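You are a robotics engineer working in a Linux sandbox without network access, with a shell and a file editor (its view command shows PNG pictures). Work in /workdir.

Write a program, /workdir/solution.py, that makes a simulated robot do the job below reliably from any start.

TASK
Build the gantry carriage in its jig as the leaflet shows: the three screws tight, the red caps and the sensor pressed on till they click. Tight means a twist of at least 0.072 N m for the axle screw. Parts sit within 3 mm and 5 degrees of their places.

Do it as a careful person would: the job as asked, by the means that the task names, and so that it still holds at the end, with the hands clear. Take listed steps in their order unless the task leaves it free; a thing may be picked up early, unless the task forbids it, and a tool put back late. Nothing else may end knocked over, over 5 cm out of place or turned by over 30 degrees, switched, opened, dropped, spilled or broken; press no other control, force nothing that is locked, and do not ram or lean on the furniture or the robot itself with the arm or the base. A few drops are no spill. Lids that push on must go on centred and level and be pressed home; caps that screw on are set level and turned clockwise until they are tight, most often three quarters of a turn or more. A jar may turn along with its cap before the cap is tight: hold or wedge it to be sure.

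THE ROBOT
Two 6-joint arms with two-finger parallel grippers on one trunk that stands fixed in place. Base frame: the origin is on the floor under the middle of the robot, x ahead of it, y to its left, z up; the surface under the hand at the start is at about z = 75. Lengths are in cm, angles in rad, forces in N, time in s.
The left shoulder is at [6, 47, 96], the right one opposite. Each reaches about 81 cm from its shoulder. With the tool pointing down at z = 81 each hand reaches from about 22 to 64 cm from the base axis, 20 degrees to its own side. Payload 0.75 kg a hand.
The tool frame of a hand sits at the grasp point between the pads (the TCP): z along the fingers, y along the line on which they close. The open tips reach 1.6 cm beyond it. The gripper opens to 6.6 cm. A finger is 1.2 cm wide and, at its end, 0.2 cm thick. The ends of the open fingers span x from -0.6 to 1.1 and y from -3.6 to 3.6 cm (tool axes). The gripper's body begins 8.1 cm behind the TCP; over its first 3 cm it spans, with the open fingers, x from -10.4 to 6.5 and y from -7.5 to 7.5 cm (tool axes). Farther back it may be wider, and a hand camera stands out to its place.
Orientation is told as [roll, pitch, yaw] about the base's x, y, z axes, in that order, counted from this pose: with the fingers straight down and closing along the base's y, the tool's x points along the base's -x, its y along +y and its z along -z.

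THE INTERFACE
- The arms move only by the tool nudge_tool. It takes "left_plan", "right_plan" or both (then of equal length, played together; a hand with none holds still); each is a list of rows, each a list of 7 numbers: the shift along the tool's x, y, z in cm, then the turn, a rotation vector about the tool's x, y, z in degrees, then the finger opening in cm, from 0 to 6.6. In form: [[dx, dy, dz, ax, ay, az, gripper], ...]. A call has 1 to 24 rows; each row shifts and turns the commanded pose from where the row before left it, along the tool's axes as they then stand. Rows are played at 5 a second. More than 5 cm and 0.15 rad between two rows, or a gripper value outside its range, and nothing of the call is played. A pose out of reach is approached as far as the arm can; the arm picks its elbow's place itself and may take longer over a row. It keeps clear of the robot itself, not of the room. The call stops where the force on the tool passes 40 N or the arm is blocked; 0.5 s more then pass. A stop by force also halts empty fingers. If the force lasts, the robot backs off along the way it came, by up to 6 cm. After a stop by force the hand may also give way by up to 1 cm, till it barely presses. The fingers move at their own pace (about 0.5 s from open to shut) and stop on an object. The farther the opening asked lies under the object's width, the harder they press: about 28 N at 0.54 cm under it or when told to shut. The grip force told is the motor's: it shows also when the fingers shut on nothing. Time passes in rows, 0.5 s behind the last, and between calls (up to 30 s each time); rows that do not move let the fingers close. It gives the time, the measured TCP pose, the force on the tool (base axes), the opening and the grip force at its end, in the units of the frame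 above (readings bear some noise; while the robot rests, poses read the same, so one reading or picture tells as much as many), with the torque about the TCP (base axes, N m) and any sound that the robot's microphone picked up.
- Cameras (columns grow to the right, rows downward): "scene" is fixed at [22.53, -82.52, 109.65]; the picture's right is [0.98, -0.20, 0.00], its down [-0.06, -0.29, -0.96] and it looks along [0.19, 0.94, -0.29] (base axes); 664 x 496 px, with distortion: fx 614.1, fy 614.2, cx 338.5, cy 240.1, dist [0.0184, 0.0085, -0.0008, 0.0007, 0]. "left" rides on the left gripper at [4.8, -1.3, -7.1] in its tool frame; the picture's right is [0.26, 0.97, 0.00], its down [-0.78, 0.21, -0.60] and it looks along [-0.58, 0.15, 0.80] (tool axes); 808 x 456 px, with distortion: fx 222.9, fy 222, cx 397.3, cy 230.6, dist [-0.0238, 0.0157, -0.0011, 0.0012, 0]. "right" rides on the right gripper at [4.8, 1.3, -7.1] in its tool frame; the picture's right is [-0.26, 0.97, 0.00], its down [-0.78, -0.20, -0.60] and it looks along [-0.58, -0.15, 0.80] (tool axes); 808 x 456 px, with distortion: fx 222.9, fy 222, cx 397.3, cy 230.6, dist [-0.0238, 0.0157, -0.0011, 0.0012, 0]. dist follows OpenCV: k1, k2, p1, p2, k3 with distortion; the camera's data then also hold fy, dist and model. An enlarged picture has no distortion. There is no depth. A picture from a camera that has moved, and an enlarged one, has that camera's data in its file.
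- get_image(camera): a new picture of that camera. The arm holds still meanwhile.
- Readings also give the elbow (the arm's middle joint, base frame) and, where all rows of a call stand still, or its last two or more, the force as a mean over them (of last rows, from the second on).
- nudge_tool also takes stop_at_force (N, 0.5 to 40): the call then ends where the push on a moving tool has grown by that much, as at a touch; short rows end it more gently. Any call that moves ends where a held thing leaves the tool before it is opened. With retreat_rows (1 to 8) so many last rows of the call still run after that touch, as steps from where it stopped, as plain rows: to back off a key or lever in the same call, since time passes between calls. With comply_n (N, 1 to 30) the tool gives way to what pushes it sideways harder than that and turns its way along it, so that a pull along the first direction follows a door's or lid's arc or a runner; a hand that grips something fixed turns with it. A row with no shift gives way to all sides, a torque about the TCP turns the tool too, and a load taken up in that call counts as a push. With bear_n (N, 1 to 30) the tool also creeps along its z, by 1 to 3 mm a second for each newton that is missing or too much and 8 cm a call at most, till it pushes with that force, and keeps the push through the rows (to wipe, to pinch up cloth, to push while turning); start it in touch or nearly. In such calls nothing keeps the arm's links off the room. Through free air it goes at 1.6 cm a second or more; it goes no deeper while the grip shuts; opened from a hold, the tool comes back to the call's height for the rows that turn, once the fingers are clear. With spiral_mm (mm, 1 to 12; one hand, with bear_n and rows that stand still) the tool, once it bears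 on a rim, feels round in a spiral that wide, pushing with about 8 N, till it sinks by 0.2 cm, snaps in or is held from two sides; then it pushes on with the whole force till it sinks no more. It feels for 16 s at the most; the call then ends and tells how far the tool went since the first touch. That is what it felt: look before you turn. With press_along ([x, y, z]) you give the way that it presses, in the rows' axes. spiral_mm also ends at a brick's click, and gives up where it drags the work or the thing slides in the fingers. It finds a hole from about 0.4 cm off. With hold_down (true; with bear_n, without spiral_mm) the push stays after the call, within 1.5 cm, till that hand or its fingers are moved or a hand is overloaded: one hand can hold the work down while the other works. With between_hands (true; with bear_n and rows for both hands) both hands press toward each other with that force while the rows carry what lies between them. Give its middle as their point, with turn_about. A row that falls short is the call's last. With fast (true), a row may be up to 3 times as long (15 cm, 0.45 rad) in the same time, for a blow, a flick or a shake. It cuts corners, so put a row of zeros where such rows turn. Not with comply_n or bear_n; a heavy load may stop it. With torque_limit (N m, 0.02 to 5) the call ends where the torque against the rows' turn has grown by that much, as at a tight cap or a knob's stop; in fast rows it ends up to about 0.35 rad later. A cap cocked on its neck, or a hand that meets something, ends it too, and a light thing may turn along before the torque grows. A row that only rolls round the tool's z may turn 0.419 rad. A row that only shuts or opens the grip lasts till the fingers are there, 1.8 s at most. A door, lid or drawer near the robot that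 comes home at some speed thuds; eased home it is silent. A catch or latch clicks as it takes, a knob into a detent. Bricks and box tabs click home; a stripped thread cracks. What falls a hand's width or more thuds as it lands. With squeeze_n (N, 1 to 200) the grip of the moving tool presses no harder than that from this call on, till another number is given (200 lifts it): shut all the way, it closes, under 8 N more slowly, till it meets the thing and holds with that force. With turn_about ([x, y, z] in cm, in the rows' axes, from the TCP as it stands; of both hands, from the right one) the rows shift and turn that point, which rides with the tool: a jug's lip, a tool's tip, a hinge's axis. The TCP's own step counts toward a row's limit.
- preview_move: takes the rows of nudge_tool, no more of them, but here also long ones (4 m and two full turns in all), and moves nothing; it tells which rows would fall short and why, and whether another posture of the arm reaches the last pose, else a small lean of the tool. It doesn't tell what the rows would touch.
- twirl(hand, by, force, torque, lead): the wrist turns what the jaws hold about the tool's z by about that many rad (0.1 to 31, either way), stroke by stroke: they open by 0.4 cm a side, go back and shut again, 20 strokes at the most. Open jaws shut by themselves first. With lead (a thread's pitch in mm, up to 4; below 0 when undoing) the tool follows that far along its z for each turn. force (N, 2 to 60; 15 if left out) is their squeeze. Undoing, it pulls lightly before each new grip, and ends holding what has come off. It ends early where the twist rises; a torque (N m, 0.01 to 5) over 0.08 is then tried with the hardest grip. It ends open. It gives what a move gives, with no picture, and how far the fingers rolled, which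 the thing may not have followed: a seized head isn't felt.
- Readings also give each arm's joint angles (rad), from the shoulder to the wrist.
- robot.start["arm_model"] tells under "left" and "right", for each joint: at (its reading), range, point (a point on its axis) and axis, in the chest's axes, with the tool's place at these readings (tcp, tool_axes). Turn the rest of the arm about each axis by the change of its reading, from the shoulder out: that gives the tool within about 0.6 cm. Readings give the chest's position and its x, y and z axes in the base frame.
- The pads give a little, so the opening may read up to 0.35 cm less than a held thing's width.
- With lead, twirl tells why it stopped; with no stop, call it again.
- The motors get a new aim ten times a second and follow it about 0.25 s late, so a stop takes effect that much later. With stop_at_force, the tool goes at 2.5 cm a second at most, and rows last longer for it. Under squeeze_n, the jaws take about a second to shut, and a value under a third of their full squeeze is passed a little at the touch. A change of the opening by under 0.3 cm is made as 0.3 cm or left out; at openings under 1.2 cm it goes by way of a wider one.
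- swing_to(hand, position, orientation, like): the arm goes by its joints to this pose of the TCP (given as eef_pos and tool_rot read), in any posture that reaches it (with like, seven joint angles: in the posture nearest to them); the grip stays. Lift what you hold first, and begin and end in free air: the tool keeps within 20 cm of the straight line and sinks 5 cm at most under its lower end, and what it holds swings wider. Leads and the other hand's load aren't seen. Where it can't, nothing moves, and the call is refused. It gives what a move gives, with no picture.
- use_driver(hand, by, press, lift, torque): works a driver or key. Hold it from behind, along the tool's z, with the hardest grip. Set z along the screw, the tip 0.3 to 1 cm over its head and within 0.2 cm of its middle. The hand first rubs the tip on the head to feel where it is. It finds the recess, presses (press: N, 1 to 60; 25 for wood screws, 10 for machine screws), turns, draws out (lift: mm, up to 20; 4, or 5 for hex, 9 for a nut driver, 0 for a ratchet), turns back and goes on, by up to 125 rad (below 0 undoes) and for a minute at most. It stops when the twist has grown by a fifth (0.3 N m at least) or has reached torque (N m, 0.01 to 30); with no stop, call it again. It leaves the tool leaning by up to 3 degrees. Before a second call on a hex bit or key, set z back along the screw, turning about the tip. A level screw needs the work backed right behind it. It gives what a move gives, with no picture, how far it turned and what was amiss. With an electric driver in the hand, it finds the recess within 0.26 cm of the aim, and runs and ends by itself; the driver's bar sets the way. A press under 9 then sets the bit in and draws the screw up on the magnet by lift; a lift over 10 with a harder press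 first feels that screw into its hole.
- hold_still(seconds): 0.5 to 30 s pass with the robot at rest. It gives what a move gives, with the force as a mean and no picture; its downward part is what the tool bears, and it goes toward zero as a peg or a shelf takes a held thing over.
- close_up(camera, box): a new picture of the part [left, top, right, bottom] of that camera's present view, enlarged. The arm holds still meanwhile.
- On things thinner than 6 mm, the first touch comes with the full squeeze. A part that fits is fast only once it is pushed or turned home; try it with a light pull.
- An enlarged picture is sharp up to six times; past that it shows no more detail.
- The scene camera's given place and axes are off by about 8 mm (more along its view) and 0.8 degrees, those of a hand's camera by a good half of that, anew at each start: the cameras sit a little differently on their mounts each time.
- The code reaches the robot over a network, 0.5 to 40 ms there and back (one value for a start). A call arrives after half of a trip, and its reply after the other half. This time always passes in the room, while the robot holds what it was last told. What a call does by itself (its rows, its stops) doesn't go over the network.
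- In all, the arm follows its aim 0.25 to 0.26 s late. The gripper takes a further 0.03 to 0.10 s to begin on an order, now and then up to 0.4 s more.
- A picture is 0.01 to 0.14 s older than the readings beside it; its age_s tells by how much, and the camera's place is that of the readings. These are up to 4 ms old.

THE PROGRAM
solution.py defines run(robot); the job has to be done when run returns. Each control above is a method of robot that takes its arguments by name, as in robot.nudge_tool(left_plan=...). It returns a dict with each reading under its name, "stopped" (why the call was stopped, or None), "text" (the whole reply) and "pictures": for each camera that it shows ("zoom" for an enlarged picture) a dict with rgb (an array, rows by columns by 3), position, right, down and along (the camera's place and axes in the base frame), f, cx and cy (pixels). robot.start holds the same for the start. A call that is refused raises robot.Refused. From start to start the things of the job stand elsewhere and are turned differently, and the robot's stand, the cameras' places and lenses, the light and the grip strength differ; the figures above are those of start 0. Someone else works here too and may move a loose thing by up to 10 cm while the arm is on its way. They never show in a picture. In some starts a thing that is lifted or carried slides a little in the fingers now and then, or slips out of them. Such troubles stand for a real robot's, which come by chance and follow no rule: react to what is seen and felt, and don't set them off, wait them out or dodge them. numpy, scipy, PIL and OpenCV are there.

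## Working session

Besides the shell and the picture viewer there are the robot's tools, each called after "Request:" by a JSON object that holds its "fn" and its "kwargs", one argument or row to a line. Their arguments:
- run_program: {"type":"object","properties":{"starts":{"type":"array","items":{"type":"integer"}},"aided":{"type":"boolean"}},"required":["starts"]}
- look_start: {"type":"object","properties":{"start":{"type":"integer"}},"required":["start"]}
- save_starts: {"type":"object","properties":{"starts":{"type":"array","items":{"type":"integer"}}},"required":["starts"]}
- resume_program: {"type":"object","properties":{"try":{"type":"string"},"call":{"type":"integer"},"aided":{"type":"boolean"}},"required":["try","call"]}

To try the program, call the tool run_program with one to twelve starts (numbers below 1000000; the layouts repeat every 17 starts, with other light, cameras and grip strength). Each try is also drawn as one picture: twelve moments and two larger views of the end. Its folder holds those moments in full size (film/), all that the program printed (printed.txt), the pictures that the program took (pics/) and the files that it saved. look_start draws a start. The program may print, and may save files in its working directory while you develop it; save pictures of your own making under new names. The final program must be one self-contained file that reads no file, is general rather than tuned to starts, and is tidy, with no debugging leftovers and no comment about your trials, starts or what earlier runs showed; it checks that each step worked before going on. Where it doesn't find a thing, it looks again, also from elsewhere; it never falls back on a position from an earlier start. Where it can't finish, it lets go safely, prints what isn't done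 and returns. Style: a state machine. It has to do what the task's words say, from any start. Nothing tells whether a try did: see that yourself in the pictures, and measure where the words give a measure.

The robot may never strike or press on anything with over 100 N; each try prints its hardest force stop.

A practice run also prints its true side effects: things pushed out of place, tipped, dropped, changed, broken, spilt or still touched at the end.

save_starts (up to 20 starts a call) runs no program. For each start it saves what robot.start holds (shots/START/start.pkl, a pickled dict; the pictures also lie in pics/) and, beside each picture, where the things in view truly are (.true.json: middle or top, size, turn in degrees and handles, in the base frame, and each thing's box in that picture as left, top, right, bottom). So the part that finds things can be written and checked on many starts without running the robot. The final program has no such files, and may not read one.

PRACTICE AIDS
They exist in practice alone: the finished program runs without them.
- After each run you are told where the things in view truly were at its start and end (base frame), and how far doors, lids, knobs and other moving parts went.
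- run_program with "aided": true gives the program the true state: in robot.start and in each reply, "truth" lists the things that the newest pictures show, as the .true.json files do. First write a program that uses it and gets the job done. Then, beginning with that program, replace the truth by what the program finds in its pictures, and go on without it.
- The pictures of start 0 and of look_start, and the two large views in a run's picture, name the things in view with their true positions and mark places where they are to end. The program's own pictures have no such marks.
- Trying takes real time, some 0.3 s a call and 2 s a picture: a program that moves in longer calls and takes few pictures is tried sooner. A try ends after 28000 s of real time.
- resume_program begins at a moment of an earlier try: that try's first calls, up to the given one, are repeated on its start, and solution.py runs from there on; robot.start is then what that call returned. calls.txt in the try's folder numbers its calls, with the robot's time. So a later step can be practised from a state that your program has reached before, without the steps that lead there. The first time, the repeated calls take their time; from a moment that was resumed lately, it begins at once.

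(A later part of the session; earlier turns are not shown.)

```bash
cd /workdir && cat dev/src/00*.py dev/src/10_geometry.py dev/src/20_shapes.py dev/src/25_kinds.py
```

```text
"""Builds the gantry carriage in its jig, step by step as the leaflet shows.

The hands first survey the bench and calibrate themselves on the jig. Every part then goes through
one state machine: find it, plan a grasp, pick it, fit it and inspect the result. Parts that lie
the wrong way up or out of the fitting hand's reach are set down once more on the way.
Lengths are in cm, angles in rad, forces in N. A pose is a 4 x 4 matrix.
"""
import itertools
from dataclasses import dataclass, field
from enum import Enum, auto
from functools import cached_property

import cv2
import numpy as np
from scipy import ndimage
from scipy.optimize import least_squares, minimize
from scipy.spatial import ConvexHull
from scipy.spatial.transform import Rotation

deg = np.radians
norm = np.linalg.norm
UP = np.array([0.0, 0.0, 1.0])
BENCH_TOP = 75.0


class Trouble(Exception):
    """A step did not work out; the state machine decides what to try next."""


# ------------------------------------------------------------------------------------------ poses

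def turn(axis, angle):
    """Pose that turns about coordinate axis 0, 1 or 2; an array of angles gives an array of poses."""
    angle = np.asarray(angle, float)
    pose = np.tile(np.eye(4), angle.shape + (1, 1))
    i, j = (axis + 1) % 3, (axis + 2) % 3
    pose[..., i, i] = pose[..., j, j] = np.cos(angle)
    pose[..., j, i] = np.sin(angle)
    pose[..., i, j] = -np.sin(angle)
    return pose


def shift(offset):
    offset = np.asarray(offset, float)
    pose = np.tile(np.eye(4), offset.shape[:-1] + (1, 1))
    pose[..., :3, 3] = offset
    return pose


def origin(pose):
    return pose[..., :3, 3]


def moved_to(pose, point):
    return shift(point - origin(pose)) @ pose


def lifted(pose, height):
    return shift(np.multiply.outer(height, UP)) @ pose


def invert(pose):
    return np.linalg.inv(pose)


def apply(pose, points):
    """Points carried by a pose; with an array of poses, a row of points for each."""
    points = np.asarray(points, float)
    carried = points @ np.swapaxes(pose[..., :3, :3], -1, -2)
    return carried + (origin(pose) if points.ndim == 1 else origin(pose)[..., None, :])


def from_twist(twist):
    """Pose from a rotation vector followed by a shift."""
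    pose = shift(twist[3:])
    pose[:3, :3] = Rotation.from_rotvec(twist[:3]).as_matrix()
    return pose


def to_twist(pose):
    return np.concatenate([Rotation.from_matrix(pose[..., :3, :3]).as_rotvec(), origin(pose)], -1)


def heading(vector):
    return np.arctan2(vector[..., 1], vector[..., 0])


def angle_between(a, b):
    return np.arctan2(norm(np.cross(a, b), axis=-1), (a * b).sum(-1))


def spread(angles, lengths):
    """Standard deviations of a twist: three angles in degrees and three lengths."""
    return np.r_[deg(np.broadcast_to(angles, 3)), np.broadcast_to(lengths, 3)]


def pointing(yaw, pitch=0.0, roll=0.0):
    """Tool attitude: fingers down, swung forward by pitch about the closing line, turned by yaw."""
    return turn(2, yaw) @ turn(0, roll) @ turn(1, np.pi - np.asarray(pitch))


# ------------------------------------------------------------------------------------- kinematics

class Linkage:
    """The six joints of one arm. The side is +1 for the left arm and -1 for the right."""
    UPPER, CRANK, FORE, HAND = np.hypot(30.0, 6.0), np.arctan2(6.0, 30.0), 30.0, 19.97
    LOWEST = np.array([-1.2, -1.5, 0.62, -2.0, 0.33, -2.88])
    HIGHEST = np.array([1.6, 1.16, 2.75, 2.0, 2.08, 2.88])

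    def __init__(self, side):
        self.sign = -side
        self.shoulder = np.array([6.0, 47.0 * side, 96.0])

    def frames(self, q):
        """The frame behind each joint, then that of the tool."""
        q = np.moveaxis(np.asarray(q), -1, 0)
        waist = shift(self.shoulder) @ turn(2, self.sign * q[0])
        upper = waist @ turn(1, q[1])
        fore = upper @ shift([6.0, 0.0, 30.0]) @ turn(1, q[2])
        wrist = fore @ shift(self.FORE * UP) @ turn(2, self.sign * q[3])
        bent = wrist @ turn(1, q[4])
        rolled = bent @ turn(2, self.sign * q[5])
        return waist, upper, fore, wrist, bent, rolled, rolled @ shift(self.HAND * UP)

    def pose(self, q):
        return self.frames(q)[-1]

    def steps(self, postures):
        """The twists from each posture's tool pose to the next, in the tool's axes."""
        poses = self.pose(postures)
        return to_twist(invert(poses[:-1]) @ poses[1:])

    def jacobian(self, q, point):
        """How the joints turn the tool (rows 0 to 2) and move a point riding on it (rows 3 to 5)."""
        frames = self.frames(q)[:6]
        axes = np.array([f[:3, k] * (self.sign if k == 2 else 1) for f, k in zip(frames, (2, 1, 1, 2, 1, 2))])
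        return np.vstack([axes.T, np.cross(axes, point - origin(np.array(frames))).T])

    def solve(self, pose):
        """Joint angles for a pose, or NaN where the arm is too short."""
        wrist = origin(pose) - self.HAND * pose[..., :3, 2] - self.shoulder
        cosine = ((wrist ** 2).sum(-1) - self.UPPER ** 2 - self.FORE ** 2) / (2 * self.UPPER * self.FORE)
        bend = np.arccos(np.where(abs(cosine) < 1, cosine, np.nan))
        lean = (np.arctan2(norm(wrist[..., :2], axis=-1), wrist[..., 2])
                - np.arctan2(self.FORE * np.sin(bend), self.UPPER + self.FORE * np.cos(bend)))
        rest = turn(1, -lean - bend) @ turn(2, -heading(wrist)) @ pose
        return np.stack([self.sign * heading(wrist), lean - self.CRANK, bend + self.CRANK,
                         self.sign * heading(rest[..., :3, 2]), np.arccos(np.clip(rest[..., 2, 2], -1, 1)),
                         self.sign * np.arctan2(rest[..., 2, 1], -rest[..., 2, 0])], -1)

    def strain(self, q):
        """How awkward a posture is: small when easy, infinite when out of range."""
        margin = np.minimum(q - self.LOWEST, self.HIGHEST - q)
        with np.errstate(invalid='ignore'):
            inside = (margin > 0).all(-1)
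        tight = np.clip(1 - margin / [0.2, 0.1, 0.5, 1.2, 0.3, 0.15], 0, None) ** 2 @ [1, 1, 2.5, 2, 1, 0.5]
        return np.where(inside, tight + 0.05 * q[..., 5] ** 2, np.inf)

    def load(self, q):
        """Rough torque of the arm's own weight about each joint, in N m."""
        elbow, wrist, tool = (origin(self.frames(q)[k]) for k in (2, 3, 6))
        torque = np.zeros(6)
        for point, weight, joints in (((self.shoulder + elbow) / 2, 8, 2), ((elbow + wrist) / 2, 8, 3),
                                      (0.6 * wrist + 0.4 * tool, 9, 6)):
            torque[:joints] -= weight * self.jacobian(q, point)[5, :joints] / 100
        return torque


# ----------------------------------------------------------------------------------------- shapes

# Colour step from the outside to the inside of an edge; 'any' takes a step of whatever colour.
EDGE_COLOURS = dict(purple=(0, -0.9, 0.9), warm=(0.7, 0, -0.7), red=(0.8, -0.8, 0), blue=(0, -0.8, 0.8),
                    light=(0.35, 0.35, 0.35), dark=(-0.35, -0.35, -0.35), any=(0, 0, 0))


def circle(radius, z, centre=(0, 0), corners=32):
    a = np.arange(corners) * 2 * np.pi / corners
    return np.c_[centre[0] + radius * np.cos(a), centre[1] + radius * np.sin(a), np.full(corners, z)]


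def oblong(length, width, z, radius=0.0, centre=(0, 0)):
    arc = np.linspace(0, np.pi / 2, 5 if radius else 1)
    corners = [np.c_[sx * (length / 2 - radius) + radius * np.cos(arc + k * np.pi / 2),
                     sy * (width / 2 - radius) + radius * np.sin(arc + k * np.pi / 2)]
               for k, (sx, sy) in enumerate(((1, 1), (-1, 1), (-1, -1), (1, -1)))]
    return np.c_[np.vstack(corners) + centre, np.full(4 * len(arc), z)]


def lathe(profile, centre=(0, 0), corners=32):
    return np.vstack([circle(radius, z, centre, corners) for radius, z in profile])


def slab(length, width, bottom, top, radius=0.0, bevel=0.0, centre=(0, 0)):
    levels = ((bevel, bottom), (0, bottom + bevel), (0, top - bevel), (bevel, top))
    return np.unique(np.vstack([oblong(length - 2 * inset, width - 2 * inset, z, max(radius - inset, 0), centre)
                                for inset, z in levels]), axis=0)


class Shape:
    """Convex solids and flat outlines on them, each with the colour step that shows at its edges.

    A bore is a prism along z, given by its corners, that can be seen through.
    """

    def __init__(self, solids, outlines=(), bore=None):
        self.bore = bore
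        self.solids = [points for points, _ in solids]
        self.points = np.vstack(self.solids)
        self.planes, edges = [], []
        for points, colour in solids:
            hull = ConvexHull(points)
            self.planes.append(np.unique(hull.equations.round(5), axis=0))
            normals = hull.equations[:, :3]
            for face, k in itertools.product(range(len(normals) if colour else 0), range(3)):
                other = hull.neighbors[face, k]
                if other > face and normals[face] @ normals[other] < 0.99999:
                    ends = points[np.delete(hull.simplices[face], k)]
                    edges.append([*ends, normals[face], normals[other], normals[face] + normals[other],
                                  EDGE_COLOURS[colour]])
        for points, colour in outlines:
            following = np.roll(points, -1, 0)
            normal = np.cross(points, following).sum(0)
            normal /= norm(normal)
            edges += [[a, b, normal, np.zeros(3), np.cross(b - a, normal), EDGE_COLOURS[colour]]
                      for a, b in zip(points, following)]
        edges = np.array(edges, float).reshape(-1, 6, 3).transpose(1, 0, 2)
        self.start, self.end, self.face, self.other_face, self.outward, self.colour = edges

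    def hides(self, eye, points, margin=-0.015):
        """Which of the points lie behind one of the solids, grown by the margin."""
        hidden = np.zeros(len(points), bool)
        for planes in self.planes:
            slope = (points - eye) @ planes[:, :3].T
            crossing = (margin - planes[:, :3] @ eye - planes[:, 3]) / np.where(abs(slope) < 1e-9, 1e-9, slope)
            enter, leave = np.where(slope < 0, crossing, 0).max(1), np.where(slope >= 0, crossing, 9).min(1)
            hidden |= (enter < leave) & (enter < 1 - 0.12 / norm(points - eye, axis=1))
        if self.bore is not None:
            mouth = points + (eye - points) * ((self.bore[0, 2] - points[:, 2]) / (eye[2] - points[:, 2]))[:, None]
            sides = ConvexHull(self.bore[:, :2]).equations
            hidden &= (np.stack([mouth, points])[..., :2] @ sides[:, :2].T + sides[:, 2]).max((0, 2)) > 0.002
        return hidden

    def visible_edges(self, eye, gap):
        """Edge points an angle apart as seen from the eye, with their direction, outward side and colour."""
        sight = eye - (self.start + self.end) / 2
        distance = norm(sight, axis=1)
        grazing = 0.12 * distance * ~self.other_face.any(1)
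        shown = np.flatnonzero(((self.face * sight).sum(1) > grazing) != ((self.other_face * sight).sum(1) > 0))
        along = self.end - self.start
        lengths = (norm(np.cross(along, sight), axis=1) / distance ** 2)[shown]
        marks = np.arange(gap / 2, lengths.sum(), gap)
        k = np.searchsorted(np.cumsum(lengths), marks)
        edge = shown[k]
        points = self.end[edge] - ((np.cumsum(lengths)[k] - marks) / lengths[k])[:, None] * along[edge]
        keep = ~self.hides(eye, points)
        return points[keep], along[edge][keep], self.outward[edge][keep], self.colour[edge][keep]


def tube(shape, bore, corners=32, outlines=()):
    """A hollow part as it shows against any background, with both rims of its bore, which tell its tilt."""
    rims = [circle(bore, z, corners=corners) for z in (0.08, shape.points[:, 2].max() - 0.08)]
    return Shape([(solid, 'any') for solid in shape.solids], [(rim, 'any') for rim in rims] + list(outlines), rims[1])


# The jig's frame lies on the bench under its middle, with x towards the pair of posts.
POSTS = ((3.6, 4.2), (3.6, -4.2), (-3.6, 0.0))
BASE_TOP, POST_TOP = 1.35, 4.5
PINS, STUD = ((-2.0, 3.8), (-2.0, -3.8)), (3.8, 0.0)
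PLATE_TOP, PIN_FOOT, PIN_TOP, STUD_TOP = 0.6, 0.8, 3.1, 1.3

JIG = Shape([(slab(14.4, 16.4, 0, 0.57, 0.6, 0.04), 'dark'), (slab(11, 13, 0.57, BASE_TOP, 0.75, 0.05), None)]
            + [(slab(*size, 0.57, 1.2, 0, 0.1, (sx * x, sy * y)), 'warm')
               for size, x, y in (((0.8, 2.0), 5.93, 4.7), ((2.0, 0.8), 3.7, 6.93)) for sx in (1, -1) for sy in (1, -1)]
            + [(lathe([(0.5, BASE_TOP), (0.5, POST_TOP - 0.1), (0.4, POST_TOP)], post), 'any') for post in POSTS],
            [(oblong(11, 13, BASE_TOP, 0.75), 'purple'), (oblong(1.1, 4.4, BASE_TOP + 0.01, 0, (0.6, 0)), 'light')])

ROUND_SPACER_SHAPE = Shape([(lathe([(0.74, 0), (0.8, 0.06), (0.8, 0.94), (0.74, 1)]), None)],
                           [(circle(0.8, 0.945), 'light'), (circle(0.52, 0.92), 'dark')])
HEX_SPACER_SHAPE = Shape([(lathe([(0.92, 0), (0.98, 0.05), (0.98, 0.95), (0.92, 1)], corners=6), None)],
                         [(circle(0.98, 0.955, corners=6), 'warm'), (circle(0.52, 0.92, corners=6), 'dark')])
BEARING = [(circle(1.15, 1.1), 'dark'), (circle(0.73, 1.1), 'light')]
WHEEL_SHAPE = Shape([(lathe([(1.61, 0), (1.95, 0.3), (1.95, 0.8), (1.61, 1.1)]), 'light')], BEARING)
PLATE_SHAPE = Shape([(slab(10.4, 12.4, 0, PLATE_TOP, 0.7, 0.04), None),
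               (slab(2.4, 3.6, 0.5, 2.6, 0.25, 0.1, (0.2, 0)), 'dark'), (slab(0.7, 1.3, 0.55, STUD_TOP, 0, 0.08, STUD), 'warm')]
              + [(lathe(profile, pin), 'any') for pin in PINS for profile in (
                  [(0.4, PIN_FOOT), (0.4, PIN_TOP - 0.12), (0.28, PIN_TOP)], [(0.6, PLATE_TOP), (0.6, PIN_FOOT)])],
              [(oblong(10.3, 12.3, PLATE_TOP, 0.65), 'light')] + [(circle(0.35, PLATE_TOP, post), 'any') for post in POSTS])
SHANK, HEAD = [(0.18, 0), (0.25, 0.1), (0.25, 1.2)], [(0.455, 1.2), (0.455, 1.41), (0.435, 1.53), (0.365, 1.6)]
SCREW_SHAPE = Shape([(lathe(profile, corners=16), 'any') for profile in (SHANK, HEAD)],
                    [(circle(radius, 1.6, corners=16), 'any') for radius in (0.275, 0.365)])
SCREW_RINGS = lathe(SHANK + HEAD + [(0.275, 1.601), (0.01, 1.601)], corners=16).reshape(-1, 16, 3)
SCREW_FACETS = np.stack([SCREW_RINGS[:-1], np.roll(SCREW_RINGS[:-1], -1, 1), np.roll(SCREW_RINGS[1:], -1, 1),
                         SCREW_RINGS[1:]], 2).reshape(-1, 4, 3)
IDLER_SHAPE = Shape([(lathe([(1.2, 0), (1.2, 0.1), (1.05, 0.2)]), 'blue'), (lathe([(1.05, 0.2), (1.05, 1.2)]), None),
               (lathe([(1.05, 1.2), (1.2, 1.3), (1.2, 1.4)]), 'blue')], [(circle(0.5, 1.4), 'dark')])
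CAP_SHAPE = Shape([(lathe([(0.67, 0), (0.7, 0.03), (0.7, 0.98), (0.58, 1.1)]), 'red')])
SENSOR_SHAPE = Shape([(slab(1.6, 2.8, 0, 1.04, 0, 0.05), 'dark')]
               + [(slab(1.6, 0.95, 1.0, 2.2, 0, 0.06, (0, y)), 'dark') for y in (0.92, -0.92)],
               [(circle(0.14, 2.22, (0, y), 12), 'red') for y in (0.92, -0.92)])

TIP = np.array([0.38, 0.0, 1.65])  # middle between the ends of the fingers, in the tool frame
TIP_HALF_WIDTH = 0.49


def finger_section(depth, opening):
    """Corners of one finger's cross-section, so far behind its end."""
    taper = min(depth, 7.5)
    xs = (TIP[0] - TIP_HALF_WIDTH - 0.36 * taper, TIP[0] + TIP_HALF_WIDTH + 0.2 * taper)
    ys = (opening / 2 + 0.097 * taper, opening / 2 + min(0.16 + 0.447 * depth, 3.0))
    return np.array([(x, y, TIP[2] - depth) for x in xs for y in ys])


def fingers(opening, length=9.5):
    finger = np.vstack([finger_section(min(depth, length), opening) for depth in (0, 6.4, 9.5)])
    return Shape([(finger, 'dark'), (finger * [1, -1, 1], 'dark')])


# ------------------------------------------------------------------------------------------ parts

@dataclass
class Grasp:
    """A pose of the tool in a part's frame, the part's width there and what speaks against it."""
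    pose: np.ndarray
    width: float
    cost: float


def pinches(centre, width, reach, pitches, yaws=(0,), offsets=(0,)):
    """Grasps whose fingertips go so far beyond a point of the part, from several directions (degrees)."""
    return [Grasp(shift(centre) @ pointing(deg(yaw), deg(pitch)) @ shift([offset, 0, reach] - TIP), width, abs(offset))
            for yaw, pitch, offset in itertools.product(yaws, pitches, offsets)]


@dataclass(eq=False)
class Kind:
    """A sort of part. Its frame lies in the middle of its underside, as it sits in the carriage."""
    name: str
    shape: Shape
    colour: str
    folds: int  # how often it looks the same in a turn about its axis
    grasps: list
    tips: tuple = (0,)  # the ways it is found lying, in degrees about its y axis
    rests: tuple = (0,)  # the ways it may be set down
    close_shape: Shape = None  # what shows of it from close by, off the mat

    def __post_init__(self):
        self.close_shape = self.close_shape or self.shape
        self.symmetries = turn(2, np.arange(self.folds) * 2 * np.pi / self.folds)
        self.middle = self.shape.points[:, 2].max() / 2 * UP
        self.radius = norm(self.shape.points - self.middle, axis=1).max()

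    def lying(self, place, yaw, tip):
        """Its pose with the middle over a place on the bench."""
        pose = turn(1, deg(tip)) @ shift(-self.middle)
        return shift(place - apply(pose, self.shape.points)[:, 2].min() * UP) @ turn(2, yaw) @ pose

    def guesses(self, place, yaw):
        """The ways it may lie at a place, of which the first has this yaw."""
        turns = 12 if self is SCREW else {ROUND: 1, 6: 3}.get(self.folds, 8)
        yaws = yaw + np.arange(turns) * 2 * np.pi / turns / (6 if self.folds == 6 else 1)
        return [self.lying(place, yaw, tip) for yaw in yaws for tip in self.tips]


ROUND = 24
LEANS = range(-45, 46, 5)
ROUND_SPACER = Kind('round spacer', ROUND_SPACER_SHAPE, 'grey', ROUND, pinches((0, 0, 0.62), 1.6, 0.27, LEANS),
                    close_shape=tube(ROUND_SPACER_SHAPE, 0.52))
HEX_SPACER = Kind('hexagon spacer', HEX_SPACER_SHAPE, 'yellow', 6, pinches((0, 0, 0.62), 1.7, 0.27, LEANS),
                  close_shape=tube(HEX_SPACER_SHAPE, 0.52, 6))
WHEEL = Kind('guide wheel', WHEEL_SHAPE, 'grey', ROUND, pinches((0, 0, 0.6), 3.9, 0.32, LEANS),
             close_shape=tube(WHEEL_SHAPE, 0.52, outlines=BEARING))
PLATE = Kind('tool plate', PLATE_SHAPE, 'grey', 1, pinches((0.2, 0, 1.7), 3.6, 0.5, LEANS, (0, 180))
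             + pinches((0.2, 0, 1.7), 2.4, 0.5, LEANS, (90, 270)))
SCREW = Kind('axle screw', SCREW_SHAPE, 'grey', ROUND,
             pinches((0, 0, 1.34), 0.9, 0.22, range(-110, 111, 5), offsets=(-0.16, 0, 0.16)), (78, 115), (78,))
IDLER = Kind('belt idler', IDLER_SHAPE, 'blue', ROUND, pinches((0, 0, 0.9), 2.4, 0.4, LEANS),
             close_shape=tube(IDLER_SHAPE, 0.42))
CAP = Kind('idler cap', CAP_SHAPE, 'red', ROUND, pinches((0, 0, 0.7), 1.4, 0.3, LEANS))
SENSOR = Kind('home sensor', SENSOR_SHAPE, 'black', 2, pinches((0, 0, 1.2), 2.8, 0.35, range(-120, 121, 10))
              + [Grasp(shift([0, y, 1.1]) @ turn(1, deg(side)) @ grasp.pose, 2.2, 0.5) for y in (-0.85, 0.85)
                 for side in (-90, 90) for grasp in pinches((0, 0, 0), 2.2, 0.3, LEANS, (90, 270))], (90, 0), (90, 0))
KINDS = (ROUND_SPACER, HEX_SPACER, WHEEL, PLATE, SCREW, IDLER, CAP, SENSOR)


@dataclass(eq=False)
class Part:
    kind: Kind
    pose: np.ndarray
    fitted: bool = False

    @property
    def middle(self):
        return apply(self.pose, self.kind.middle)

cat: 'dev/src/00*.py': No such file or directory
```

```bash
cd /workdir && cat dev/src/30_pictures.py dev/src/40_hand.py dev/src/50_calibration.py
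```

```text
# --------------------------------------------------------------------------------------- pictures

@dataclass
class Match:
    """Where a shape was found in a picture, the share of its edges that showed, and the fit's covariance."""
    pose: np.ndarray
    score: float
    covariance: np.ndarray = None


class Picture:
    """A picture of a hand's camera, placed in the room by that hand's present calibration."""

    def __init__(self, hand, data):
        self.hand, self.joints, self.opening = hand, hand.joints, hand.opening
        self.data = data
        self.rgb = cv2.GaussianBlur(data['rgb'].astype(np.float32), (0, 0), 0.8)
        self.size = np.array(self.rgb.shape[1::-1])
        self.focal = np.array([data['f'], data.get('fy', data['f'])], float)
        self.centre = np.array([data['cx'], data['cy']], float)
        self.distortion = np.array(data.get('dist', np.zeros(5)), float)
        self.calibration = None

    @property
    def tool(self):
        if self.calibration is not self.hand.calibration:
            self.calibration = self.hand.calibration
            self.tool_pose = self.hand.true_pose(self.joints)
        return self.tool_pose

    @property
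    def camera(self):
        return self.tool @ self.hand.mount()

    def pixels(self, points):
        local = apply(invert(self.camera), points)
        x, y = np.moveaxis(local[..., :2] / np.maximum(local[..., 2:], 0.01), -1, 0)
        k1, k2, p1, p2, _ = self.distortion
        r2 = np.minimum(x * x + y * y, 6)
        gain = 1 + k1 * r2 + k2 * r2 * r2
        return np.stack([x * gain + 2 * p1 * x * y + p2 * (r2 + 2 * x * x),
                         y * gain + 2 * p2 * x * y + p1 * (r2 + 2 * y * y)], -1) * self.focal + self.centre

    def on_level(self, pixels, z):
        """Where the rays of these pixels meet the level z."""
        lens = np.array([[self.focal[0], 0, self.centre[0]], [0, self.focal[1], self.centre[1]], [0, 0, 1]])
        flat = cv2.undistortPoints(np.asarray(pixels, float).reshape(-1, 1, 2), lens, self.distortion)[:, 0]
        rays = np.c_[flat, np.ones(len(flat))] @ self.camera[:3, :3].T
        eye = origin(self.camera)
        return eye + rays * ((z - eye[2]) / np.minimum(rays[:, 2], -1e-3))[:, None]

    def contains(self, pixels, border=4):
        return ((pixels >= border) & (pixels < self.size - border)).all(-1)

    def sample(self, image, pixels):
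        return cv2.remap(image, pixels.astype(np.float32), None, cv2.INTER_LINEAR, borderMode=cv2.BORDER_REPLICATE)

    def screens(self, margin=0.15):
        """The hand's own fingers, as things that hide edges."""
        return [(fingers(self.opening), self.tool, margin)]

    def silhouette(self, things, grow=0):
        """The mask of these shapes, each given with its pose."""
        mask = np.zeros(self.rgb.shape[:2], np.uint8)
        for shape, pose, *_ in things:
            for solid in shape.solids:
                corners = self.pixels(apply(pose, solid))
                if self.contains(corners, -200).any():
                    cv2.fillConvexPoly(mask, cv2.convexHull(np.clip(corners, -2e4, 2e4).round().astype(np.int32)), 1)
        return cv2.dilate(mask, np.ones((2 * grow + 1,) * 2, np.uint8)) > 0

    @cached_property
    def tint(self):
        """Red and blue against green, as logarithms."""
        logs = np.log(self.rgb + 6)
        return logs[..., [0, 2]] - logs[..., [1]]

    @cached_property
    def strangeness(self):
        """How far each pixel is from showing the green mat: above 1 it shows something else."""
        green = (self.tint[..., 0] < -0.25) & (abs(self.tint[..., 1] + 0.25) < 0.25)
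        if green.sum() < 500:
            return np.full(green.shape, 2, np.float32)
        return np.maximum(norm(self.tint - np.median(self.tint[green], 0), axis=2) / 0.2,
                          0.3 * np.median(self.rgb[green, 1]) / (self.rgb[..., 1] + 1))

    def blobs(self, level, known):
        """The things on the mat outside the known mask, each with its outline on the bench and its colour's name."""
        mask = cv2.morphologyEx((self.strangeness > 1).astype(np.uint8), cv2.MORPH_CLOSE, np.ones((3, 3))) & ~known
        _, labels, boxes, _ = cv2.connectedComponentsWithStats(mask)
        for label, (left, top, width, height, area) in enumerate(boxes[1:], 1):
            if area >= 6 and self.contains(np.array([[left, top], [left + width, top + height]]), 2).all():
                rows, columns = np.nonzero(labels[top:top + height, left:left + width] == label)
                outline = cv2.convexHull(np.c_[columns + left, rows + top].astype(np.int32))[:, 0]
                yield self.on_level(outline, level), self.colour_name(self.rgb[rows + top, columns + left])

    def colour_name(self, colours):
        red, green, blue = colours.mean(0)
        tests = dict(red=red > 1.4 * green, blue=blue > 1.6 * red and blue > 1.15 * green, yellow=red > 1.3 * blue,
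                     black=np.percentile(colours, 75) < 0.45 * np.median(self.rgb[self.strangeness < 1, 1]), grey=True)
        return next(name for name, passed in tests.items() if passed)

    def edge_points(self, shape, pose, screens):
        """Visible edge points of a shape, with their pixels, outward normals in the picture and colours."""
        eye = origin(self.camera)
        points, along, outward, colours = shape.visible_edges(apply(invert(pose), eye), 4 / self.focal[0])
        pixels = self.pixels(apply(pose, points))
        keep = self.contains(pixels)
        for screen, where, margin in screens:
            keep[keep] = ~screen.hides(apply(invert(where), eye), apply(invert(where) @ pose, points[keep]), margin)
        along, outward = (self.pixels(apply(pose, points + 1e-3 * d)) - pixels for d in (along, outward))
        normals = along[:, ::-1] * [1, -1] / (norm(along, axis=1)[:, None] + 1e-12)
        normals *= np.sign((normals * outward).sum(1))[:, None]
        return points[keep], pixels[keep], normals[keep], colours[keep]

    def edge_strength(self, pixels, normals, colours, reach):
        """The fitting colour step along each normal, from -reach to +reach pixels."""
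        offsets = np.arange(-reach - 1, reach + 2)
        profile = self.sample(self.rgb, pixels[:, None] + offsets[:, None] * normals[:, None])
        step = (profile[:, :-2] - profile[:, 2:]) / 2
        return np.where(colours.any(1)[:, None], (step * colours[:, None]).sum(2), norm(step, axis=2) / 2)

    def nearest_edges(self, pixels, normals, colours, reach):
        """The pixel of the best edge along each normal, and how far it can be trusted."""
        strength = self.edge_strength(pixels, normals, colours, reach)
        offsets = np.arange(1 - reach, reach)
        before, at, after = strength[:, :-2], strength[:, 1:-1], strength[:, 2:]
        peaks = np.maximum(at, 0) * ((at >= before) & (at > after))
        best = np.arange(len(pixels)), (np.sqrt(peaks) * np.exp(-0.8 * (offsets / reach) ** 2)).argmax(1)
        fine = 0.5 * (before - after)[best] / np.minimum((before - 2 * at + after)[best], -1e-6)
        offset = offsets[best[1]] + np.clip(fine, -0.5, 0.5)
        return pixels + offset[:, None] * normals, np.clip((peaks[best] - 2) / 6, 0, 1)

    def best_slide(self, pixels, normals, colours, slide):
        """The shift of all edge points together, up to so many pixels, that meets most edges."""
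        reach = int(1.5 * slide) + 1
        strength = np.sqrt(np.maximum(self.edge_strength(pixels, normals, colours, reach), 0))
        strength = cv2.blur(strength.astype(np.float32), (5, 1))
        steps = np.arange(-slide, slide + 1, max(1, slide // 15))
        shifts = np.stack(np.meshgrid(steps, steps), -1).reshape(-1, 2)
        votes = strength[np.arange(len(pixels)), (shifts @ normals.T).round().astype(int) + reach].mean(1)
        return shifts[votes.argmax()], votes.max()

    def match(self, shape, guess, sigma, screens=(), pivot=None, reach=12, slide=0):
        """Fits a shape to the edges. Sigma tells how far the guess may be off, in the pivot's frame."""
        pivot = guess if pivot is None else pivot
        inside, prior = invert(pivot) @ guess, np.diag(sigma ** -2.0)
        twist, pose = np.zeros(6), guess

        def step(points, normals, misses, weights):
            local = apply(from_twist(twist) @ inside, points)
            moves = [np.cross(axis, local - twist[3:]) for axis in np.eye(3)] + [0 * local + axis for axis in np.eye(3)]
            pixels = self.pixels(apply(pivot, local + 1e-4 * np.array([0 * local] + moves)))
            slopes = 1e4 * ((pixels[1:] - pixels[0]) * normals).sum(2)
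            covariance = invert((slopes * weights) @ slopes.T + prior)
            return covariance @ (slopes @ (weights * misses) - prior @ twist), covariance

        for span in [0] * bool(slide) + [max(round(reach * k), 3) for k in (1, 1, 0.67, 0.5, 0.33, 0, 0)]:
            points, pixels, normals, colours = self.edge_points(shape, pose, screens)
            if len(points) < 10:
                return Match(guess, 0.0)
            if span:
                targets, trust = self.nearest_edges(pixels, normals, colours, span)
            else:
                targets, trust = pixels + self.best_slide(pixels, normals, colours, slide)[0], 1
            for width in (1.2 * span, 0.8 * span, 0.55 * span) if span else (None,):
                misses = ((targets - self.pixels(apply(pose, points))) * normals).sum(1)
                weights = 0.15 if width is None else np.maximum(1 - (misses / width) ** 2, 0) ** 2 * (3 / width) ** 2
                change, covariance = step(points, normals, misses, trust * weights * min(1, 60 / len(points)))
                twist = twist + change
                pose = pivot @ from_twist(twist) @ inside
        tolerance = 1 + 0.01 * self.focal[0] / norm(origin(pose) - origin(self.camera))
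        return Match(pose, float(((abs(misses) < tolerance) & (trust > 0.2)).mean()), covariance)

    def best_match(self, shape, guesses, sigma, **options):
        return max((self.match(shape, guess, sigma, **options) for guess in guesses), key=lambda match: match.score)

    def match_screw(self, guesses, screens=()):
        """Fits a screw that lies on the mat. It mirrors the mat, save where it throws the view upward."""
        middle = self.pixels(apply(guesses[0], SCREW.middle))
        scale = 25 * norm(origin(guesses[0]) - origin(self.camera)) / self.focal[0]  # window pixels per pixel
        window = middle + (np.stack(np.meshgrid(np.arange(100), np.arange(100)), -1) - 50) / scale
        shown = 1 - self.sample(self.silhouette(screens, 3).astype(np.float32), window)
        seen = cv2.GaussianBlur(self.sample(np.clip(self.strangeness - 0.5, 0, 1), window), (0, 0), 1.2) * shown
        normals = np.cross(SCREW_FACETS[:, 2] - SCREW_FACETS[:, 0], SCREW_FACETS[:, 3] - SCREW_FACETS[:, 1])
        normals /= norm(normals, axis=1)[:, None]
        recess = SCREW_FACETS[:, :, 2].min(1) > 1.6

        def difference(pose):
            view = SCREW.middle - apply(invert(pose), origin(self.camera))
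            facing = normals @ view / norm(view)
            rising = (view / norm(view) - 2 * facing[:, None] * normals) @ pose[2, :3]
            shade = np.where(recess, 1, np.clip(0.5 + 2 * rising, 0, 1))
            corners = (16 * (100 + 2 * scale * (self.pixels(apply(pose, SCREW_FACETS)) - middle))).astype(np.int32)
            drawn = np.zeros((200, 200), np.float32)
            for k in np.flatnonzero(facing < 0)[::1 if view[2] < 0 else -1]:
                cv2.fillConvexPoly(drawn, corners[k], float(shade[k]), cv2.LINE_8, 4)
            drawn = cv2.GaussianBlur(drawn, (0, 0), 2.4)[::2, ::2] * shown
            return ((drawn - seen) ** 2).sum() / ((drawn ** 2).sum() + (seen ** 2).sum() + 1e-6)

        def moved(guess, move):
            pivot = shift(apply(guess, SCREW.middle))
            return pivot @ shift([move[0], move[1], 0]) @ turn(2, move[2]) @ invert(pivot) @ guess

        matches = []
        for guess in sorted(guesses, key=difference)[:3]:
            fit = minimize(lambda move: difference(moved(guess, move)), np.zeros(3), method='Nelder-Mead',
                           options=dict(initial_simplex=0.2 * np.eye(4, 3), xatol=0.005, fatol=0.001))
            matches.append(Match(moved(guess, fit.x), 1 - 1.5 * fit.fun))
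        return max(matches, key=lambda match: match.score)


# ------------------------------------------------------------------------------------------ hands

class Friction:
    """Learns where each joint comes to rest beside its aim: a drift, a sag and a dead band that grows with load."""
    SCATTER = 1e-3 * np.array([2.5, 3, 4.5, 3, 4, 4])

    def __init__(self):
        self.state = 1e-3 * np.array([np.zeros(6), [0, 2.4, 2.5, 5, 6, 0], [4.5, 1, 3.5, 2, 3, 5],
                                      [0, 1.7, 1.7, 0, 0, 0]]).T
        self.variance = np.tile(1e-6 * np.diag([6, 0.4, 3, 0.15]), (6, 1, 1))

    @staticmethod
    def causes(load, direction):
        return np.c_[np.ones(6), load, -direction, -direction * abs(load)]

    def offset(self, load, direction):
        return (self.state * self.causes(load, direction)).sum(1)

    def learn(self, load, direction, miss, travel):
        self.variance[:, 0, 0] += 2e-7 + 1e-5 * min(travel, 1)
        for j, causes in enumerate(self.causes(load, direction)):
            if direction[j]:
                gain = self.variance[j] @ causes / (causes @ self.variance[j] @ causes + self.SCATTER[j] ** 2)
                self.state[j] += gain * np.clip(miss[j], -0.008, 0.008)
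                self.variance[j] -= np.outer(gain, causes @ self.variance[j])


class Hand:
    """One arm with its gripper and camera. Its poses are true ones: the readings, corrected by a calibration."""
    OPEN = 6.6
    COMPLIANCE = 1 / np.array([80, 205, 270, 60, 70, 30])  # rad per N m
    # Joint offsets, sag of the joints per N m of load, and the twist of the camera on its mount.
    CALIBRATION_SPREAD = np.r_[np.full(6, deg(2.0)), [1e-5, 2e-3, 2e-3, 4e-3, 4e-3, 1e-5], spread(0.5, 0.4)]

    def __init__(self, robot, name):
        self.robot, self.name = robot, name
        self.side = 1 if name == 'left' else -1
        self.arm = Linkage(self.side)
        self.calibration = np.zeros(18)
        self.friction = Friction()
        self.lens = robot.start['pictures'][name]
        self.nominal_mount = from_twist(np.r_[Rotation.from_matrix(
            [[0.2557 * self.side, -0.7755, -0.5772], [0.9667, 0.2051 * self.side, 0.1527 * self.side],
             [0.0, -0.5971, 0.8022]]).as_rotvec(), 4.8, -1.28 * self.side, -7.15])
        self.grip, self.aim, self.sounds = self.OPEN, None, []
        self.read(robot.start)

    def read(self, reply):
        pose = shift(reply[self.name + '_eef_pos'])
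        pose[:3, :3] = Rotation.from_euler('xyz', reply[self.name + '_tool_rot']).as_matrix()
        self.joints = self.arm.solve(pose @ pointing(0))
        self.opening = reply[self.name + '_width']
        self.force = np.array(reply.get(self.name + '_mean force', reply[self.name + '_contact_force']))
        self.reply = reply

    def correction(self, joints, calibration=None):
        calibration = self.calibration if calibration is None else calibration
        return calibration[:6] + calibration[6:12] * self.arm.load(joints)

    def true_pose(self, joints):
        return self.arm.pose(joints + self.correction(joints))

    def mount(self, calibration=None):
        return self.nominal_mount @ from_twist((self.calibration if calibration is None else calibration)[12:])

    @property
    def posture(self):
        return self.joints + self.correction(self.joints)

    @property
    def pose(self):
        return self.arm.pose(self.posture)

    def anchor(self, rise=0.0):
        """Gives the arm an absolute aim at its present place, so that later rows start from a known pose."""
        pose = lifted(self.arm.pose(self.resting_aim()), rise)
        self.aim = self.arm.solve(pose)
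        angles = Rotation.from_matrix((pose @ pointing(0))[:3, :3]).as_euler('xyz')
        self.read(self.robot.swing_to(hand=self.name, position=origin(pose).tolist(), orientation=angles.tolist(),
                                      like=np.insert(self.aim, 2, 0).tolist()))

    def play(self, aims, stride=4.0, **options):
        """Sends the arm through these joint aims."""
        passed = [self.aim]
        for aim in aims:
            steps = self.arm.steps(np.linspace(passed[-1], aim, 21))
            count = 1 + int(20 * max(norm(steps[:, :3], axis=1).max() / 0.14, norm(steps[:, 3:], axis=1).max() / stride))
            passed += list(np.linspace(passed[-1], aim, count + 1)[1:])
        rows = [[*step[3:].tolist(), *np.degrees(step[:3]).tolist(), float(self.grip)]
                for step in self.arm.steps(np.array(passed))]
        for first in range(0, len(rows), 24):
            self.read(self.robot.nudge_tool(**{self.name + '_plan': rows[first:first + 24]}, **options))
            if self.reply['stopped'] or 'out of reach' in self.reply['text']:
                reason = self.reply['stopped'] or 'it fell short'
                self.anchor(0.5)
                raise Trouble(f'the {self.name} arm was stopped: {reason}')
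        self.aim = passed[-1]

    def follow(self, postures, push=None, stride=3.5):
        """Goes through true postures, leading each joint by its friction. In touch, give the downward push."""
        aims, first, last, direction = [], self.joints, self.joints, np.zeros(6)
        for posture in postures:
            joints = posture - self.correction(posture - self.correction(posture))
            moves = abs(joints - last) > 2e-4
            direction = np.where(moves, np.sign(joints - last), direction)
            load = self.arm.load(joints)
            pushing = -(push or 0) * self.arm.jacobian(joints, origin(self.arm.pose(joints)))[5] / 100
            lead = self.COMPLIANCE * pushing - self.friction.offset(load, direction)
            if not aims and abs(joints - last).max() > 0.03:
                aims.append(last + lead)
            aims.append(joints + lead)
            last = np.where(moves, joints, last)
        self.play(aims, stride)
        if push is None:
            self.friction.learn(load, direction, self.joints - joints, norm(joints - first))

    def miss(self, goal, point):
        """The turn and the shift, in base axes, that take a point of the tool to where the goal pose has it."""
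        pose = self.pose
        return np.r_[to_twist(goal @ invert(pose))[:3], apply(goal, point) - apply(pose, point)]

    def posture_near(self, goal, point):
        """A posture close to a nearby goal that leaves the sticky big joints alone where the wrist can do."""
        posture, tolerance = self.posture, spread(1.0, (0.04, 0.04, 0.1))
        slopes = self.arm.jacobian(posture, apply(self.pose, point)) / tolerance[:, None]
        wanted = self.miss(goal, point) / tolerance
        options = []
        for big in itertools.product((False, True), repeat=3):
            used = np.array(big + (True,) * 3)
            change = np.zeros(6)
            change[used] = np.linalg.lstsq(slopes[:, used], wanted, rcond=None)[0]
            options.append((((slopes @ change - wanted) ** 2).sum() + np.dot(big, (0.3, 0.6, 0.4)), posture + change))
        return min(options, key=lambda option: option[0])[1]

    def step_towards(self, goal, point=TIP, push=None):
        self.follow([self.posture_near(goal, point)], push)
        print('      step', 10 * self.miss(goal, point)[3:], np.degrees(self.miss(goal, point)[:3]), push, self.force)  # DEV

    def wobble_towards(self, goal, point, radius, rows=12):
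        """Goes to a nearby goal with the wrist circling, which lets a part find its way. Tells how far short it stays."""
        postures = np.linspace(self.posture, self.posture_near(goal, point), rows + 1)[1:]
        phases = np.arange(rows - 1) * 2 * np.pi / 5
        postures[:-1, 3:5] += np.c_[np.cos(phases) / np.sin(self.joints[4]), np.sin(phases)] * radius / self.arm.HAND
        self.follow(postures, push=0)
        print('      wobble', 10 * self.miss(goal, point)[3:], np.degrees(self.miss(goal, point)[:3]), self.force)  # DEV
        return -self.miss(goal, point)[5]

    def settle(self, goal, point=TIP, across=0.04, height=0.1, tries=6, push=None):
        """Brings a point of the tool to where the goal pose has it, within these tolerances if it can."""
        for _ in range(tries):
            if (abs(self.miss(goal, point)) < spread(1.2, (across, across, height))).all():
                return
            self.step_towards(goal, point, push)

    def rise(self, height):
        """Goes straight up, as far as the arm allows."""
        postures = self.arm.solve(lifted(self.pose, np.linspace(0, height, 5)[1:]))
        self.follow(postures[np.isfinite(postures).all(1)], push=0)

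    def resting_aim(self):
        """The middle of each joint's dead band, where it does not creep."""
        return self.joints - self.friction.offset(self.arm.load(self.joints), np.zeros(6))

    def rest(self):
        self.play([self.resting_aim()])

    def bearing_aim(self, push):
        """The aim with which the tool pushes down so hard from where it is."""
        torque = -self.arm.jacobian(self.joints, origin(self.arm.pose(self.joints)))[5] / 100
        direction = np.where(abs(torque) > 0.1, np.sign(torque), 0)
        return self.joints + self.COMPLIANCE * push * torque - self.friction.offset(self.arm.load(self.joints), direction)

    def spin(self, angle, **options):
        """Rolls the tool about its own axis; tells whether it got all the way."""
        count = 1 + int(abs(angle) / 0.4)
        rows = count * [[0, 0, 0, 0, 0, np.degrees(angle) / count, self.grip]]
        self.read(self.robot.nudge_tool(**{self.name + '_plan': rows}, **options))
        self.aim = self.aim + np.eye(6)[5] * self.arm.sign * angle
        return not self.reply['stopped']

    def set_fingers(self, opening, **options):
        self.grip = opening
        self.play([self.aim], **options)

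    def look(self):
        return Picture(self, self.robot.get_image(camera=self.name)['pictures'][self.name])

    def zoom(self, points):
        """An enlarged picture that holds these points."""
        wide = Picture(self, self.lens)
        pixels = np.clip(wide.pixels(np.reshape(points, (-1, 3))), 0, wide.size)
        half = wide.size * np.clip((np.ptp(pixels, axis=0) / wide.size).max() / 2, 1 / 12, 1 / 2)
        middle = np.clip((pixels.min(0) + pixels.max(0)) / 2, half, wide.size - half)
        box = np.r_[middle - half, middle + half].round().astype(int).tolist()
        return Picture(self, self.robot.close_up(camera=self.name, box=box)['pictures']['zoom'])


# ------------------------------------------------------------------------------------ calibration

def spot_jig(picture, level):
    """The jig's match in a picture that shows the whole of its purple plate, or None."""
    red, green, blue = np.moveaxis(picture.rgb + 4, 2, 0)
    purple = cv2.morphologyEx(((blue > 1.35 * green) & (red > 1.1 * green)).astype(np.uint8), cv2.MORPH_CLOSE, np.ones((5, 5)))
    for outline in sorted(cv2.findContours(purple, cv2.RETR_EXTERNAL, cv2.CHAIN_APPROX_NONE)[0], key=len)[::-1][:6]:
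        centre, size, angle = cv2.minAreaRect(picture.on_level(outline[:, 0], level + BASE_TOP)[:, :2].astype(np.float32))
        if abs(np.sort(size) - (11, 13)).max() < 2:
            guesses = shift([*centre, level]) @ turn(2, deg(angle + np.arange(4) * 90))
            match = picture.best_match(JIG, guesses, spread(4, 1.5), screens=picture.screens(), reach=10)
            if match.score > 0.7:
                return match
    return None


class Calibration:
    """Finds the joint offsets, the sag and the camera mounts that make all sightings of the jig agree."""
    READING_NOISE = spread(0.1, 0.05)

    def __init__(self, hands):
        self.hands, self.sightings = hands, []
        self.jig = self.first_jig = None

    def add(self, picture, match, of_jig=True):
        """Notes a match of the jig, or else of the hand's own fingers."""
        covariance = match.covariance + np.diag((self.READING_NOISE * (1 if of_jig else 0.3)) ** 2)
        self.sightings.append((picture.hand, picture.joints, picture.hand.arm.load(picture.joints), of_jig,
                               invert(match.pose) @ picture.camera, invert(np.linalg.cholesky(covariance))))
        if of_jig and self.jig is None:
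            self.jig = self.first_jig = shift([*origin(match.pose)[:2], BENCH_TOP]) @ turn(2, heading(match.pose[:3, 0]))

    def count(self, hand, of_jig):
        return sum(sighting[0] is hand and sighting[3] == of_jig for sighting in self.sightings)

    def solve(self):
        groups = [[np.array(column) for column in zip(*(s[1:] for s in self.sightings if s[0] is hand))]
                  for hand in self.hands]
        scale = np.r_[Hand.CALIBRATION_SPREAD, Hand.CALIBRATION_SPREAD, spread((0.05, 0.05, 10), (10, 10, 0.15))]

        def misfits(unknowns):
            *calibrations, move = np.split(unknowns * scale, [18, 36])
            result = [unknowns]
            for hand, calibration, group in zip(self.hands, calibrations, groups):
                if group:
                    joints, loads, of_jig, cameras, weights = group
                    tools = hand.arm.pose(joints + calibration[:6] + calibration[6:12] * loads)
                    things = np.where(of_jig[:, None, None], self.first_jig @ from_twist(move), tools)
                    errors = to_twist(cameras @ invert(tools @ hand.mount(calibration)) @ things)
                    result.append((weights @ errors[..., None]).ravel())
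            return np.concatenate(result)

        start = np.r_[self.hands[0].calibration, self.hands[1].calibration, np.zeros(6)] / scale
        fit = least_squares(misfits, start, loss='soft_l1', f_scale=2.5)
        self.hands[0].calibration, self.hands[1].calibration, move = np.split(fit.x * scale, [18, 36])
        self.jig = self.first_jig @ shift(move[3:]) @ turn(2, move[2])
        return fit.fun[len(scale):]
```

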